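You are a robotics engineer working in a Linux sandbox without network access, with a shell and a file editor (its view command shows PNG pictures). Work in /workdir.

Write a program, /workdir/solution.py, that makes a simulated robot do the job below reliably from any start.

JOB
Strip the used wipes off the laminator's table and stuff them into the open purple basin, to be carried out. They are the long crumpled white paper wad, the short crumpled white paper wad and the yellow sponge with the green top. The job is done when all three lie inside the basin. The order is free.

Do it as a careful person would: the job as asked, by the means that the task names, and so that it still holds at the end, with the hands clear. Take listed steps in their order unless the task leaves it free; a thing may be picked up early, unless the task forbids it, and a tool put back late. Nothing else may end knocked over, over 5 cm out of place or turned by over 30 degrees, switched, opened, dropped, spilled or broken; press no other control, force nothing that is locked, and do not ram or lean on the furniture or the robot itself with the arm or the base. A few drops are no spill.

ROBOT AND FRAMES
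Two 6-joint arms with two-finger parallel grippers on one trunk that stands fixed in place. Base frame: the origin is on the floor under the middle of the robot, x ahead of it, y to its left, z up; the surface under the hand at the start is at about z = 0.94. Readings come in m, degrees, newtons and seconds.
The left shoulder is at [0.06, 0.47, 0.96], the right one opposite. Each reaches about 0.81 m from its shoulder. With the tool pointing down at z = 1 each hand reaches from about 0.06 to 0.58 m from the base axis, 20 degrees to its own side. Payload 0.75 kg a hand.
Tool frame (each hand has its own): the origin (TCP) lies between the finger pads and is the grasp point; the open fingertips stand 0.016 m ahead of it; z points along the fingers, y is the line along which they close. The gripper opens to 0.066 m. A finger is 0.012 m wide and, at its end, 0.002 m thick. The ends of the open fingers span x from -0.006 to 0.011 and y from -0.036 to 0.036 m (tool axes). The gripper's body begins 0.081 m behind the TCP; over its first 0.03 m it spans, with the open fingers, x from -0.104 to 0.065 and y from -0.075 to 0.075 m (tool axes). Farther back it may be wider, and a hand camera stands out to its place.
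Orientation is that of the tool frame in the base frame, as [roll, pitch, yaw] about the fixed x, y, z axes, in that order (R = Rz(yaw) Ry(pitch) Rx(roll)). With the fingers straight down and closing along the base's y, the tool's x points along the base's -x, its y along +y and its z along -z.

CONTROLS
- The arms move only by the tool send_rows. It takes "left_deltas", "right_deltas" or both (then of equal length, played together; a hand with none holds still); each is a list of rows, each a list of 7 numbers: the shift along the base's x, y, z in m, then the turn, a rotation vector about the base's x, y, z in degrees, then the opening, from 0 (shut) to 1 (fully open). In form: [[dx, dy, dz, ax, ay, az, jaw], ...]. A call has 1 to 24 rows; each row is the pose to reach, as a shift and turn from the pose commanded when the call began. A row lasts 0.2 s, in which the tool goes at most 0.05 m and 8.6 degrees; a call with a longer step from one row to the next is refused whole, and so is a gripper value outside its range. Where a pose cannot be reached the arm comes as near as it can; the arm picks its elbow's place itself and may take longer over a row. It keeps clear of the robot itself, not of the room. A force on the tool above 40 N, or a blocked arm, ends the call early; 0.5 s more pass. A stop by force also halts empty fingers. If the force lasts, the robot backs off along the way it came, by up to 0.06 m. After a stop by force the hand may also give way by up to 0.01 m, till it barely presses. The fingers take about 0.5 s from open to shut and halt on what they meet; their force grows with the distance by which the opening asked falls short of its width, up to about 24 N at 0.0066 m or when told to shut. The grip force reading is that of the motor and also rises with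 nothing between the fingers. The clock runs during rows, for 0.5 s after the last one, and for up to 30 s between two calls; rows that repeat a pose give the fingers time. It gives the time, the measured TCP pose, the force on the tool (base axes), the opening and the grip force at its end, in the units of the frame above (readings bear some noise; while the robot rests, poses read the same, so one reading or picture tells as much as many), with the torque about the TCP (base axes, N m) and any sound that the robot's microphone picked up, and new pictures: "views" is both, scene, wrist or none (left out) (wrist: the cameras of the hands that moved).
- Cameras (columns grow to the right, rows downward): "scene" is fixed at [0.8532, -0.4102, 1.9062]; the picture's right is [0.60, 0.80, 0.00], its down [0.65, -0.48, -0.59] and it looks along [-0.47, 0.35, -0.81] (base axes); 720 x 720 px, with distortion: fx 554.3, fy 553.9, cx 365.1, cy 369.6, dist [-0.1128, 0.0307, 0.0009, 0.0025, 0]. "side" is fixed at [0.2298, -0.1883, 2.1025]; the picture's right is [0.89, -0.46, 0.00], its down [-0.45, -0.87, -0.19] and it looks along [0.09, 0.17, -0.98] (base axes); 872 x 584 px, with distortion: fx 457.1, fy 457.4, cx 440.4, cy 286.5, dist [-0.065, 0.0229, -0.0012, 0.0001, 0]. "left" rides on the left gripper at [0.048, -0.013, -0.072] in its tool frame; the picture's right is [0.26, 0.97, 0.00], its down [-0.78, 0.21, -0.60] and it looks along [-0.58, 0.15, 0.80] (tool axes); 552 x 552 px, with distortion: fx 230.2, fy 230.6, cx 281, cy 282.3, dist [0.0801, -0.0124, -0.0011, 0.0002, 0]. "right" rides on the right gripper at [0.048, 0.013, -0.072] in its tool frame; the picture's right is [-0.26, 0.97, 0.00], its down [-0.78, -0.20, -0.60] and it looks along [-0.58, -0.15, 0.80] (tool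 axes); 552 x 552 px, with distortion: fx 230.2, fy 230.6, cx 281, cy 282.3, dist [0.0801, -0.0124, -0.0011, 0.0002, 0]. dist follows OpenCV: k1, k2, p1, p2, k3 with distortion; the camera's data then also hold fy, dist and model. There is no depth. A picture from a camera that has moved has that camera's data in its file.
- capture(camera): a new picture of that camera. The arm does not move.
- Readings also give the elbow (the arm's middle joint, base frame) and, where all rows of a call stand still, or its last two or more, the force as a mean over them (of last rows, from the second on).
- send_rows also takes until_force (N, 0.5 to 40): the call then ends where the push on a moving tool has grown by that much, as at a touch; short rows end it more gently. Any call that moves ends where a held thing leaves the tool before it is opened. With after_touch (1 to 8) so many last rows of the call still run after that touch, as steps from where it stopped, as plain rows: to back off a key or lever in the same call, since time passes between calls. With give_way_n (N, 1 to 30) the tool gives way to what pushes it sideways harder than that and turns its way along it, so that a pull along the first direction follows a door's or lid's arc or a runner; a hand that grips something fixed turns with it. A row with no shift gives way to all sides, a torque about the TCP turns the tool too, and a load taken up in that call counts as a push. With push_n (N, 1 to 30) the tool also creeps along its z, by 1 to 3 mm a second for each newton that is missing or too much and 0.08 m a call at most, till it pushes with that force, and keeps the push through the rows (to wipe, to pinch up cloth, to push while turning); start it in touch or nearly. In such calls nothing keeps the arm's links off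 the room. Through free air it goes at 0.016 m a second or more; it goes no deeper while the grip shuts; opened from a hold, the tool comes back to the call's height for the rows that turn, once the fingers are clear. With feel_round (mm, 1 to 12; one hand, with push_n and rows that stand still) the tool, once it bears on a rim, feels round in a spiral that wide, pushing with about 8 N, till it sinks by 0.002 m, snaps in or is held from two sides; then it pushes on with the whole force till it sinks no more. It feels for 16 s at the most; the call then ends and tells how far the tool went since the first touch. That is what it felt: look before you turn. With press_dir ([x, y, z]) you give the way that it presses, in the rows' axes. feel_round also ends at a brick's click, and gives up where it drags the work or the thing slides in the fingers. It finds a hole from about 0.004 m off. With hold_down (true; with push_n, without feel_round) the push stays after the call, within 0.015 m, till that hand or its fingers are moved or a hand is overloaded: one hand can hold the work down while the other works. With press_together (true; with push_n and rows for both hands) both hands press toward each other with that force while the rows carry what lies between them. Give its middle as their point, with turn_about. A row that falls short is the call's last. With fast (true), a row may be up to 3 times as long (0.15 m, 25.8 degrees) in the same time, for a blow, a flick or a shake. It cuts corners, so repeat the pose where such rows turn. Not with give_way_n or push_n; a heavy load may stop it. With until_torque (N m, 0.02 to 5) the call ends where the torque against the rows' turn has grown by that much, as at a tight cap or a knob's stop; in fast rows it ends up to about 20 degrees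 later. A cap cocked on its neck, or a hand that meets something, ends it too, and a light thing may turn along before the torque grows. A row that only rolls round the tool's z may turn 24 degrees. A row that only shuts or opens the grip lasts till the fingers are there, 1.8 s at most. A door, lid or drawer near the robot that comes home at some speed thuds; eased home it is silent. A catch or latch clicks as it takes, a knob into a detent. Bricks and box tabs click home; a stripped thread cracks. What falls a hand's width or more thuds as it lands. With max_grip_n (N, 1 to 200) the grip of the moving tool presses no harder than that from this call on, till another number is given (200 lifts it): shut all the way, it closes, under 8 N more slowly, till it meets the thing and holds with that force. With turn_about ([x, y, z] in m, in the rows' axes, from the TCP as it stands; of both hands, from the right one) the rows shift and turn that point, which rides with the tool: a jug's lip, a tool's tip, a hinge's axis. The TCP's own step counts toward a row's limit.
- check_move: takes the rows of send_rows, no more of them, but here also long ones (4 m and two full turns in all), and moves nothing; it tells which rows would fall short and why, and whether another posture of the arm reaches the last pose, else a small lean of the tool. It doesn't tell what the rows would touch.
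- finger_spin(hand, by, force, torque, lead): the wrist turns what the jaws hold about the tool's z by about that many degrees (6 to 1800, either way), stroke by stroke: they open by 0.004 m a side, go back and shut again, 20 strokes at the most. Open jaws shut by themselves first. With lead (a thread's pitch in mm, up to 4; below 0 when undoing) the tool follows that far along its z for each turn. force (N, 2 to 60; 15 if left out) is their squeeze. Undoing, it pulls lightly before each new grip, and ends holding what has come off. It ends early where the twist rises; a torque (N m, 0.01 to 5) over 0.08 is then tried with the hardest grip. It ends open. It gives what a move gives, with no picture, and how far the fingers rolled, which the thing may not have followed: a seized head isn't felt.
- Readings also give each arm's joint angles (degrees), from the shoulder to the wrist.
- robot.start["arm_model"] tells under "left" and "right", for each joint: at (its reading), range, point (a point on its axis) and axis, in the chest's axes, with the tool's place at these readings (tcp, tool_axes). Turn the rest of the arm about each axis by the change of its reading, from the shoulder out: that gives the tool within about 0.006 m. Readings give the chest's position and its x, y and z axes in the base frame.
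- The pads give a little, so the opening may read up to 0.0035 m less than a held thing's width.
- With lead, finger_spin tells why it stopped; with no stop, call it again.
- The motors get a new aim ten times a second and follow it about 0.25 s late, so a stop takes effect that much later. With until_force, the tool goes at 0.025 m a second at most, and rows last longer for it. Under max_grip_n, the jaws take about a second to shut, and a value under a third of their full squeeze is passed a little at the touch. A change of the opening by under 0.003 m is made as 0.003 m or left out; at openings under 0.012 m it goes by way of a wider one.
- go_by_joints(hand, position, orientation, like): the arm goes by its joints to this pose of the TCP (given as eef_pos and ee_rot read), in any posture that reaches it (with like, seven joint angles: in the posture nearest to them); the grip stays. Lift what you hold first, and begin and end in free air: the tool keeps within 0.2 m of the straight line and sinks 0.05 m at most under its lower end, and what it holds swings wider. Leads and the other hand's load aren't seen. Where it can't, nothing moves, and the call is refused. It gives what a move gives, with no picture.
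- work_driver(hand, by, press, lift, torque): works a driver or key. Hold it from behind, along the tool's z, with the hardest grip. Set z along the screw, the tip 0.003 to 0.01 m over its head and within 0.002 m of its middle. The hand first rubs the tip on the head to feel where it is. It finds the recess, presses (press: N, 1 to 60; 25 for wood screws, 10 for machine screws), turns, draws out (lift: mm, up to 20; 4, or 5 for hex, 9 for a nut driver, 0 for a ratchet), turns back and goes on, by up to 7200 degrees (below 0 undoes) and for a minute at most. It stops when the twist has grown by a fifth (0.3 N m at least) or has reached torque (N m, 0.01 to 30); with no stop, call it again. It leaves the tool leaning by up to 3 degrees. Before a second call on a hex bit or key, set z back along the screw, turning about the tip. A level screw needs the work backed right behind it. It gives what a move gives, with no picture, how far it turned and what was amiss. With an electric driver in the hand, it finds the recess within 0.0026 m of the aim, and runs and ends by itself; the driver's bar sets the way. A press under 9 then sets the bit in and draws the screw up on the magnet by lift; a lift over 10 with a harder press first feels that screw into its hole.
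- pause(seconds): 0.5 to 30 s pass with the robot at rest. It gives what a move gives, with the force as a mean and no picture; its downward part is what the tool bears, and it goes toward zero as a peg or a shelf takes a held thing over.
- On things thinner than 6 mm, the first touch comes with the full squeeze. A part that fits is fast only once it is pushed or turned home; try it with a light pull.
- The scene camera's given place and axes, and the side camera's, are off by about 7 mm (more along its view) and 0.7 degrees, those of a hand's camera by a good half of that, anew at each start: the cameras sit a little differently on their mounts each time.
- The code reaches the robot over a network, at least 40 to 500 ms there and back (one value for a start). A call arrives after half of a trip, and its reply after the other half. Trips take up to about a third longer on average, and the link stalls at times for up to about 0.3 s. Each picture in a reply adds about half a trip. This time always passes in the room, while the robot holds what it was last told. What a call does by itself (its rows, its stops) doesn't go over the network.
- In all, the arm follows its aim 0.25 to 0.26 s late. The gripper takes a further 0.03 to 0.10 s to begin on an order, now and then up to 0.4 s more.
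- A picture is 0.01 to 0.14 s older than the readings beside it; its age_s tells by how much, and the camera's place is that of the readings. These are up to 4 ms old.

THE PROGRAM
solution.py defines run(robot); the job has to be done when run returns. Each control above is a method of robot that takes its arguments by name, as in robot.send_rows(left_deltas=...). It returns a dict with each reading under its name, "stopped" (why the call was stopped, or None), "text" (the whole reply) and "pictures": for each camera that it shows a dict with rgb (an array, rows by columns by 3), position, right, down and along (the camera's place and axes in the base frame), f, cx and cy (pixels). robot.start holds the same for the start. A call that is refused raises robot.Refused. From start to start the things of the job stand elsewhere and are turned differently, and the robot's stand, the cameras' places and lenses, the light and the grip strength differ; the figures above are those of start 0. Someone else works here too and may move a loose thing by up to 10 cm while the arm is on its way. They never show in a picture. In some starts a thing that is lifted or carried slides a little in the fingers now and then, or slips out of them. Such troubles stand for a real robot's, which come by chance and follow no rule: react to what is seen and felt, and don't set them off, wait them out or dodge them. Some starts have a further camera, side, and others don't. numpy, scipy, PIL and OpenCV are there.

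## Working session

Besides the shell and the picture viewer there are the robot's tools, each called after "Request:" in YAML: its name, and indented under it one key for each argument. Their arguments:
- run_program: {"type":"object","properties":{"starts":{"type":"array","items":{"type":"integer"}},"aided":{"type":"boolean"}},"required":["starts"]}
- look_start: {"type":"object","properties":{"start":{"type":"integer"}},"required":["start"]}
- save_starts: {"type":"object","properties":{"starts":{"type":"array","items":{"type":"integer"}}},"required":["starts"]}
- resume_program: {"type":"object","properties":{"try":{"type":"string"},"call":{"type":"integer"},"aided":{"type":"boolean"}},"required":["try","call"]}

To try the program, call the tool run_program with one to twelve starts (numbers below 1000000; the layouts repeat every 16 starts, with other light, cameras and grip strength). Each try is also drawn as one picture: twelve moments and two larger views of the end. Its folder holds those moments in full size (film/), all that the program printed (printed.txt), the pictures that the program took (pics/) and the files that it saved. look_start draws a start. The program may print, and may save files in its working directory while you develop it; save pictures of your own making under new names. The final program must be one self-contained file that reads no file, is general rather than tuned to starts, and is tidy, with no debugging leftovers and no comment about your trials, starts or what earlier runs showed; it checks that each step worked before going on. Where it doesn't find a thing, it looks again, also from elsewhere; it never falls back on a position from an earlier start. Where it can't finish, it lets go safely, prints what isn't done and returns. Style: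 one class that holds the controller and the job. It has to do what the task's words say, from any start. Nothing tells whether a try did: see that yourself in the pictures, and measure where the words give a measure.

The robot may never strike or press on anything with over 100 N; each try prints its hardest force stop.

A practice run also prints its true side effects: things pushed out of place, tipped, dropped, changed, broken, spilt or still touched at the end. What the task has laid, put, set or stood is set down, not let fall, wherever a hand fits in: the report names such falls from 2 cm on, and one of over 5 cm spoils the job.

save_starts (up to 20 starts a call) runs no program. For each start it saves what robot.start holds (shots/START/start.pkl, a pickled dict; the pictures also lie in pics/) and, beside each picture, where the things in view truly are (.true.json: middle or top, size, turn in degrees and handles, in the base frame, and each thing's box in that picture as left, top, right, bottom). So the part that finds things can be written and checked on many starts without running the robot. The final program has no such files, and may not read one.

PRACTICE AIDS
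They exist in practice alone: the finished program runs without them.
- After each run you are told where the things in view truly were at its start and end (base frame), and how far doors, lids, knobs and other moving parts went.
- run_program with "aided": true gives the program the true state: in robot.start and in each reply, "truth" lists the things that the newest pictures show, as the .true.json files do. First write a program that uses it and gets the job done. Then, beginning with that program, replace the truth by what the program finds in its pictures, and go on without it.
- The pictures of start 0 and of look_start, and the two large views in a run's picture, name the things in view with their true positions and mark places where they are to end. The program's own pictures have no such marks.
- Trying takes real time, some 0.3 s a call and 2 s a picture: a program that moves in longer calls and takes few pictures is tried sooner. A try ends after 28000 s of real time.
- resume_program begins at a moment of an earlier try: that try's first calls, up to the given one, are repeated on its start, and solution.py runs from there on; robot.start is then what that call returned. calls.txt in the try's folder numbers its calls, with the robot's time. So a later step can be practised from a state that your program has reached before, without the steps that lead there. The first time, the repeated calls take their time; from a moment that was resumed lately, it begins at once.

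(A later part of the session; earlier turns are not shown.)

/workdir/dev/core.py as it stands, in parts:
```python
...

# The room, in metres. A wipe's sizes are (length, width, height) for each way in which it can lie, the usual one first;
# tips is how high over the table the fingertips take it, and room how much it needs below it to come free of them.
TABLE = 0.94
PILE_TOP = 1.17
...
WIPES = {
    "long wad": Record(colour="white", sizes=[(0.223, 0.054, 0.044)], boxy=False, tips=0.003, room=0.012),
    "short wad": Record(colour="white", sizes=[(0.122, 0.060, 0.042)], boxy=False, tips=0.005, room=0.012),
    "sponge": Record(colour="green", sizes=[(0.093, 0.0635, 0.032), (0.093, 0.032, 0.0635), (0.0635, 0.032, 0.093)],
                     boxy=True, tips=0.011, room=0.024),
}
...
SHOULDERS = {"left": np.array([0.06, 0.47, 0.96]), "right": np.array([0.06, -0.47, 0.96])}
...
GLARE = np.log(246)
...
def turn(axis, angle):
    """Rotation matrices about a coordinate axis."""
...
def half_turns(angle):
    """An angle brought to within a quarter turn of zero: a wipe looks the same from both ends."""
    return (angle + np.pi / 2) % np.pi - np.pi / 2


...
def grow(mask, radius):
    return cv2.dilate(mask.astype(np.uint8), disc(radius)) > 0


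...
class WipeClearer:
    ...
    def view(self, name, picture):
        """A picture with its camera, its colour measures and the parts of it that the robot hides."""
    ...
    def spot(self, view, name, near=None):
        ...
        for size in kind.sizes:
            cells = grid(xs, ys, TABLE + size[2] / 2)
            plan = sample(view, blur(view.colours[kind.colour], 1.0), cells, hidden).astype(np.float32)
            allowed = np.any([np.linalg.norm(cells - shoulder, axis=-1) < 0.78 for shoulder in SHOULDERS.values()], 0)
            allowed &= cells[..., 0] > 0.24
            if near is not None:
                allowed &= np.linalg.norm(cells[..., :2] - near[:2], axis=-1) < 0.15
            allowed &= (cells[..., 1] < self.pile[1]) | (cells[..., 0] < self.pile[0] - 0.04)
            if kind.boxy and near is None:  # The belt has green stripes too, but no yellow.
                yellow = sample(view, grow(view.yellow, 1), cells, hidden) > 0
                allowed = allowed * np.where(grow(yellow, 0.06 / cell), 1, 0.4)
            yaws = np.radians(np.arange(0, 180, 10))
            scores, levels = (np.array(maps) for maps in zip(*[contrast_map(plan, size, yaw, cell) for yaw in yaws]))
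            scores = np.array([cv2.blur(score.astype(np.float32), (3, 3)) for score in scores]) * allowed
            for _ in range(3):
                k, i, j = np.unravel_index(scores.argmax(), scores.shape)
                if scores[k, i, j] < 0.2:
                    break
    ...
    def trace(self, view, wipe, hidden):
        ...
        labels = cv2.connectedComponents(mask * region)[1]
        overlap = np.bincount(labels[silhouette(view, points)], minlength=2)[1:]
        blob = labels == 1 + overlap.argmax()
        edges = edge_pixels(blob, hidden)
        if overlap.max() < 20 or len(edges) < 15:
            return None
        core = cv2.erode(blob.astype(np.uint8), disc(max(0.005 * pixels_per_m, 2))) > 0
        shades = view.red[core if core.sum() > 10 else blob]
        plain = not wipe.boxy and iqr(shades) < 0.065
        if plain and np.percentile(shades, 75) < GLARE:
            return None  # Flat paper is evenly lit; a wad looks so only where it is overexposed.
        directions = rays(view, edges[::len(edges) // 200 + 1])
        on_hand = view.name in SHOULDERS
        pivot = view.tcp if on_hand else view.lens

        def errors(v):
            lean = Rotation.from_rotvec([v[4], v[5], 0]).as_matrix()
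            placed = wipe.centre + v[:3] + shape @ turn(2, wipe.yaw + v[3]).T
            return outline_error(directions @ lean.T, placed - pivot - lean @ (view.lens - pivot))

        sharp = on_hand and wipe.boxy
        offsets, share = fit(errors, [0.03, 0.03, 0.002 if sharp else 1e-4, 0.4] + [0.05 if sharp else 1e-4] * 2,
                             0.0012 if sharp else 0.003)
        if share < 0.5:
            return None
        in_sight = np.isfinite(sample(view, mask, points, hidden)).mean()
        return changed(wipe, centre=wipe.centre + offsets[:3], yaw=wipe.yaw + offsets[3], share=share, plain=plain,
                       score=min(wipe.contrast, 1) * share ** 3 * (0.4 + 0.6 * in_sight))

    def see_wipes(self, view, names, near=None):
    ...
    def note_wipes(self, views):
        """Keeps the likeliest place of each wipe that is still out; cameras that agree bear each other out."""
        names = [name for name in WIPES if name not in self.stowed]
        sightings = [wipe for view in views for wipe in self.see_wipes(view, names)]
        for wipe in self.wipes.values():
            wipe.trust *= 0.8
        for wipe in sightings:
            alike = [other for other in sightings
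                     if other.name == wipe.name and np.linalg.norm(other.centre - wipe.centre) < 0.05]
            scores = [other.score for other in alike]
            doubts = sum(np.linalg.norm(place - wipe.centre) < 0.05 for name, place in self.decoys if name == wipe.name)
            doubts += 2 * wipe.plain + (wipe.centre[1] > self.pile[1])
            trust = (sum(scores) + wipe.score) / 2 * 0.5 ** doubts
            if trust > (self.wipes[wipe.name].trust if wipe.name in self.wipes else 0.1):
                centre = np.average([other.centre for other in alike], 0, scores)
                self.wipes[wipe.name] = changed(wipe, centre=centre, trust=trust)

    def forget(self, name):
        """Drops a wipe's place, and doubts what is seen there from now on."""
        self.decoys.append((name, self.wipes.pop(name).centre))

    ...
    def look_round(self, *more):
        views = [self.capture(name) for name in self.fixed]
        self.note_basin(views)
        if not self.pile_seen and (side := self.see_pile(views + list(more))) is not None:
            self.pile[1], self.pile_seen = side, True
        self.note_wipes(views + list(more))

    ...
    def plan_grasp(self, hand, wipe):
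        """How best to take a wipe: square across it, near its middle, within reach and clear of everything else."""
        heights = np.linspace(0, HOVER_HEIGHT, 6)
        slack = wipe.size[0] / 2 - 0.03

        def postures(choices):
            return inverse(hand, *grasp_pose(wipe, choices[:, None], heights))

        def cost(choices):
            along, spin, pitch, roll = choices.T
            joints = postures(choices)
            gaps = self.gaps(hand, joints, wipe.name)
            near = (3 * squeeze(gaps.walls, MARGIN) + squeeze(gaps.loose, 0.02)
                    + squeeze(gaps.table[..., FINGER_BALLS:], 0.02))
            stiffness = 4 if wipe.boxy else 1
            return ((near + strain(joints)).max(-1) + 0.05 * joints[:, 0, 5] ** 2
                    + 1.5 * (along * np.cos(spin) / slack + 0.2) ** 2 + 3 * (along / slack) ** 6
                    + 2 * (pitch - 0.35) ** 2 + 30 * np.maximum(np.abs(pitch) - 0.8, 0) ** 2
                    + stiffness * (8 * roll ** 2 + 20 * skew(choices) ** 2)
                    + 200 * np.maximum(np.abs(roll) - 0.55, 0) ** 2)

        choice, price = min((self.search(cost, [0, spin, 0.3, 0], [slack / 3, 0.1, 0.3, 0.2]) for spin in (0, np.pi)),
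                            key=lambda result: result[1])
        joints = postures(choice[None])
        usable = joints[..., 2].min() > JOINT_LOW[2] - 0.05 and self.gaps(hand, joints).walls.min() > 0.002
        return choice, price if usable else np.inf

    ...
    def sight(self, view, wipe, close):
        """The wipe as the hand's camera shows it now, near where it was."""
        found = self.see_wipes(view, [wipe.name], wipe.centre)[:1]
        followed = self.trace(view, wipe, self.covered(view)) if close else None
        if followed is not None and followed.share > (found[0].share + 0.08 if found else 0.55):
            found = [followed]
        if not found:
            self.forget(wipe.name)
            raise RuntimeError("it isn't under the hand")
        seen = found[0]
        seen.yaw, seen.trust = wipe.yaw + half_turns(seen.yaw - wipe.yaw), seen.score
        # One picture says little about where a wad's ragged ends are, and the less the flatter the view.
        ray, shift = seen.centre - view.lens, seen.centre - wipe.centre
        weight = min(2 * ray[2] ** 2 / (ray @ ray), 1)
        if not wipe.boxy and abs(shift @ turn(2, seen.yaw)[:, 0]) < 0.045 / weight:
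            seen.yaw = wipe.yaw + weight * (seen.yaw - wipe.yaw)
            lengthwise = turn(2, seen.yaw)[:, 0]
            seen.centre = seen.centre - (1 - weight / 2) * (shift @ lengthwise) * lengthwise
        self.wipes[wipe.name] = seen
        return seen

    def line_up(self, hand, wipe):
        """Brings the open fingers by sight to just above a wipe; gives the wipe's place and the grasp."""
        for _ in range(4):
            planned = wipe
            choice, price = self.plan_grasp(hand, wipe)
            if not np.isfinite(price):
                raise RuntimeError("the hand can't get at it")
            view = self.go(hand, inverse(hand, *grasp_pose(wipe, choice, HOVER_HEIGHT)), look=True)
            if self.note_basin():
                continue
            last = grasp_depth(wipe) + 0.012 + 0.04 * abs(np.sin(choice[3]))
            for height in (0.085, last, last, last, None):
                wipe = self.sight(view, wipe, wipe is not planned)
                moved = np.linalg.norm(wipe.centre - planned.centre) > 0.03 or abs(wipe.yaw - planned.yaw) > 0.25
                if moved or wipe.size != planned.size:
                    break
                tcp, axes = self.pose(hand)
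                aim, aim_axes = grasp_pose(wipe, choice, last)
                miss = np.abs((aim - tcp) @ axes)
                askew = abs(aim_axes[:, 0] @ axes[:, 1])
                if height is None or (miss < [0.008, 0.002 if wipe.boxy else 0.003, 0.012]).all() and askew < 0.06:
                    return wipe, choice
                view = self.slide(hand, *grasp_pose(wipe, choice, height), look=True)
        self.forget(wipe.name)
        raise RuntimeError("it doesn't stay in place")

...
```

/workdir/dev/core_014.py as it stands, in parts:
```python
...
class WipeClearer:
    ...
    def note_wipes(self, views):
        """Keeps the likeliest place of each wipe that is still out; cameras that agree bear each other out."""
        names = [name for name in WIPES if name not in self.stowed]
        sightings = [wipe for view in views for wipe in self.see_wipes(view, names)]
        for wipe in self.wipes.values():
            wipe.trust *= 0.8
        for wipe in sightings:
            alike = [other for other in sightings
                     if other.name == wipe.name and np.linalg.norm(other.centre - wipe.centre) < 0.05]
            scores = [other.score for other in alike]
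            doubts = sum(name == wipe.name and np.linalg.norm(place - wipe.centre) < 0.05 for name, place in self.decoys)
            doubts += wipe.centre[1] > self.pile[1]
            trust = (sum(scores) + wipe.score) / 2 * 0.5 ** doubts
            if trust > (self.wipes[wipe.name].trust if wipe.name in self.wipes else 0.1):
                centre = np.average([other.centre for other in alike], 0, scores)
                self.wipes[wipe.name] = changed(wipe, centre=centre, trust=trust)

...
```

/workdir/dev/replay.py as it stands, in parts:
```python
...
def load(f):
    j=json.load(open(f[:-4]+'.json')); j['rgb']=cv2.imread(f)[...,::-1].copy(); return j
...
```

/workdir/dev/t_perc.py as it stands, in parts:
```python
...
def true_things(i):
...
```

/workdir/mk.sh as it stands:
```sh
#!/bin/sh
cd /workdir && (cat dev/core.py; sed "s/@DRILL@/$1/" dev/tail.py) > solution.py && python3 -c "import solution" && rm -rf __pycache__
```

```bash
cd /workdir && python3 - <<'EOF'
p='dev/core.py'; s=open(p).read()
def rep(a,b):
    global s
    assert s.count(a)==1,(s.count(a),a)
    s=s.replace(a,b)
rep('''# The room, in metres. A wipe's sizes are (length, width, height) for each way in which it can lie, the usual one first;
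# tips is how high over the table the fingertips take it, and room how much it needs below it to come free of them.
''','''# The room, in metres. A wipe's sizes are (length, width, height) for each way in which it can lie, the usual one first.
# The fingertips take it at the height tips, within slack of its middle; it needs room below it to come free of them.
''')
rep('''boxy=False, tips=0.003, room=0.012),''','''boxy=False, tips=0.003, slack=0.081, room=0.012),''')
rep('''boxy=False, tips=0.005, room=0.012),''','''boxy=False, tips=0.005, slack=0.021, room=0.012),''')
rep('''boxy=True, tips=0.011, room=0.024),''','''boxy=True, tips=0.011, slack=0.016, room=0.024),''')
rep('''        slack = wipe.size[0] / 2 - 0.03
''','''        slack = WIPES[wipe.name].slack
''')
rep('''        plain = not wipe.boxy and iqr(shades) < 0.065
        if plain and np.percentile(shades, 75) < GLARE:
            return None  # Flat paper is evenly lit; a wad looks so only where it is overexposed.
''','''        # Flat paper is evenly lit, a wad only where it is overexposed; the belt's green stripes have no yellow side.
        plain = view.yellow[grow(blob, 2)].mean() < 0.03 if wipe.boxy else iqr(shades) < 0.065
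        if plain and not wipe.boxy and np.percentile(shades, 75) < GLARE:
            return None
''')
rep('''share=share, plain=plain,
''','''share=share,
                       credit=0.25 if plain else 1,
''')
rep('''            doubts += 2 * wipe.plain + (wipe.centre[1] > self.pile[1])
            trust = (sum(scores) + wipe.score) / 2 * 0.5 ** doubts
''','''            doubts += wipe.centre[1] > self.pile[1]
            trust = (sum(scores) + wipe.score) / 2 * wipe.credit * 0.5 ** doubts
''')
rep('''            if kind.boxy and near is None:  # The belt has green stripes too, but no yellow.
''','''            if kind.boxy and near is None:
''')
rep('''        seen.yaw, seen.trust = wipe.yaw + half_turns(seen.yaw - wipe.yaw), seen.score
        # One picture says little about where a wad's ragged ends are, and the less the flatter the view.
        ray, shift = seen.centre - view.lens, seen.centre - wipe.centre
        weight = min(2 * ray[2] ** 2 / (ray @ ray), 1)
        if not wipe.boxy and abs(shift @ turn(2, seen.yaw)[:, 0]) < 0.045 / weight:
            seen.yaw = wipe.yaw + weight * (seen.yaw - wipe.yaw)
''','''        seen.yaw, seen.trust = wipe.yaw + half_turns(seen.yaw - wipe.yaw), seen.score * seen.credit
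        if not wipe.boxy:  # One picture says little about a wad's ragged ends, and the less the flatter the view.
            ray, shift = seen.centre - view.lens, seen.centre - wipe.centre
            weight = min(2 * ray[2] ** 2 / (ray @ ray), 1)
            seen.yaw = wipe.yaw + weight * (seen.yaw - wipe.yaw)
''')
rep('''        for _ in range(4):
            planned = wipe
            choice, price = self.plan_grasp(hand, wipe)
            if not np.isfinite(price):
                raise RuntimeError("the hand can't get at it")
''','''        for approach in range(5):
            planned = wipe
            choice, price = self.plan_grasp(hand, wipe)
            if not np.isfinite(price):
                self.forget(wipe.name)
                raise RuntimeError("the hand can't get at it")
            leeway = 0.008 if approach == 0 and price > 2.5 else 0.03  # A tight grasp needs a closer look first.
''')
rep('''np.linalg.norm(wipe.centre - planned.centre) > 0.03 or''','''np.linalg.norm(wipe.centre - planned.centre) > leeway or''')
open(p,'w').write(s)
EOF
awk 'length > 120 {print FNR": "$0}' dev/core.py; cat dev/t_grasp.py | head -30; python3 dev/t_flare.py | grep -v alt | paste - - | cut -c1-170
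```

```text
import sys; sys.path.insert(0,'dev'); sys.path.insert(0,'.')
from replay import *
from t_perc import true_things
from multiprocessing import Pool
def one(i):
    s=pickle.load(open(f'shots/{i}/start.pkl','rb')); T=true_things(i); w=WipeClearer(Record(start=s)); w.basin=np.r_[T['basin'][:2],.94]; w.pile=np.array([.38,T['pile'][1]]); out=f'{i:2d}'
    w.wipes={n:Record(name=n,boxy=k.boxy,size=k.sizes[0],centre=T[n][0],yaw=T[n][1]) for n,k in WIPES.items()}
    for n in WIPES:
        h='right' if n=='sponge' else 'left'; wipe=w.wipes[n]
        for k in range(2):
            c,p=w.plan_grasp(h,wipe); q=inverse(h,*grasp_pose(wipe,c)); out+=f' | a{c[0]*1000:3.0f} p{np.degrees(c[2]):3.0f} r{np.degrees(c[3]):3.0f} sk{np.degrees(skew(c)):3.0f} el{np.degrees(q[2]):3.0f}'
            if k or abs(c[3])<SAFE_ROLL: break
            tcp,axes=grasp_pose(wipe,c); w.reply=dict(w.reply); w.reply[h+'_eef_pos']=tcp; w.reply[h+'_ee_rot']=Rotation.from_matrix(axes).as_euler('xyz',degrees=True)
            B=wipe_balls(w.wipes.pop(n)); w.arms[h].load=np.c_[(B[:,:3]-tcp)@turn(2,skew(c)).T@axes,B[:,3]]; sh=w.plan_draw(h); w.arms[h].load=None; out+=f' DRAW {sh}'
            w.wipes[n]=wipe=changed(wipe,centre=wipe.centre+(0 if sh is None else sh),yaw=wipe.yaw+skew(c))
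        del w.wipes[n]
    return out
if __name__=='__main__': print('\n'.join(Pool(2).map(one,range(16))))
short wad [0.514 0.218] r 0.188	   now 2.0 left along 7 [171.  31.  22.] skew 3.0 gap 17 ball 16 strain 0.4 centre in tool [-6. -0. 13.]
short wad [0.48  0.195] r 0.163	   now 4.2 left along 12 [177.  40.  23.] skew 12.0 gap 14 ball 16 strain 0.3 centre in tool [-10.  -3.  16.]
short wad [0.394 0.204] r 0.196	   now 2.3 left along -10 [-4. 49. -8.] skew -10.0 gap 18 ball 6 strain 0.0 centre in tool [-7.  2. 12.]
sponge [ 0.499 -0.152] r 0.184	   now 0.5 right along -4 [-0. 44.  0.] skew -0.0 gap 26 ball 16 strain 0.0 centre in tool [-3.  0. 22.]
sponge [ 0.415 -0.153] r 0.199	   now 4.3 right along -7 [ -0.  39. -10.] skew -7.0 gap 10 ball 8 strain 1.6 centre in tool [-5.  1. 18.]
long wad [0.563 0.207] r 0.190	   now 4.2 left along 51 [  4.   4. -29.] skew 2.0 gap 16 ball 8 strain 0.7 centre in tool [50.  2.  1.]
long wad [0.563 0.207] r 0.190	   now 0.9 left along 34 [178.  37.  11.] skew 4.0 gap 23 ball 16 strain 0.1 centre in tool [-27.  -2.  23.]
short wad [0.49 0.2 ] r 0.168	   now 14.7 left along -14 [-16.  48. -26.] skew -36.0 gap 10 ball 4 strain 0.0 centre in tool [-9.  8. 14.]
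```

```bash
cd /workdir && cat > dev/t_first.py <<'EOF'
"""what the program believes after its first look, with both cameras and with the scene camera alone"""
import sys; sys.path.insert(0,'dev'); sys.path.insert(0,'.')
from replay import *
from t_perc import true_things,ids
from multiprocessing import Pool
def one(i):
    cv2.setNumThreads(1); s=pickle.load(open(f'shots/{i}/start.pkl','rb')); T=true_things(i); out=[]
    for cams in(('scene','side'),('scene',)):
        c=WipeClearer(Record(start=s)); c.fixed=cams; c.capture=lambda n:c.view(n,s['pictures'][n]); c.look_round()
        for n in WIPES:
            w=c.wipes.get(n); price=min(c.plan_grasp(h,w)[1] for h in SHOULDERS) if w and i<16 and len(cams)==2 else np.nan
            out.append((len(cams),n,i,w.trust if w else 0,np.linalg.norm((w.centre-T[n][0])[:2]) if w else 9,price))
    return out
if __name__=='__main__':
    O=sum(Pool(2).map(one,ids),[])
    for k in(2,1):
        for n in WIPES:
            X=[o for o in O if o[:2]==(k,n)]
            print(k,n,'trust',np.percentile([o[3] for o in X],[0,5,50]).round(2),'err',np.percentile([o[4] for o in X],[50,95,100]),'low/wrong',[(o[2],round(float(o[3]),2),round(float(o[4]),2)) for o in X if o[4]>.04 or o[3]<(.25 if n=='sponge' else .4)])
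            if k==2: print('   prices',np.round([o[5] for o in X[:16]],1))
EOF
time python3 dev/t_first.py
```

```text
2 long wad trust [0.82 1.09 1.23] err [0.008 0.015 0.02 ] low/wrong []
   prices [0.  0.  0.  0.7 2.5 0.6 0.7 0.3 0.  0.1 0.1 0.  0.6 1.2 0.2 0.8]
2 short wad trust [0.59 0.77 1.26] err [0.008 0.018 0.019] low/wrong []
   prices [0.1 0.  0.  0.  0.  0.1 0.1 0.  0.  0.2 0.1 0.1 0.1 0.  0.  0. ]
2 sponge trust [0.65 0.85 1.03] err [0.007 0.016 0.02 ] low/wrong []
   prices [0.1 0.1 0.1 0.  0.  0.  0.1 0.  0.  0.1 0.1 0.  0.2 0.  0.  0. ]
1 long wad trust [0.19 0.59 0.8 ] err [0.012 0.024 1.122] low/wrong [(5, 0.19, 1.12), (31, 0.19, 0.01)]
1 short wad trust [0.   0.22 0.72] err [0.014 0.236 9.   ] low/wrong [(5, 0.24, 0.86), (10, 0.19, 0.0), (12, 0.38, 0.0), (27, 0.0, 9.0), (42, 0.38, 0.01), (800007, 0.0, 9.0)]
1 sponge trust [0.11 0.31 0.53] err [0.013 0.03  0.049] low/wrong [(29, 0.11, 0.02), (44, 0.32, 0.05)]
real	2m3.463s
user	3m58.519s
sys	0m3.743s
```

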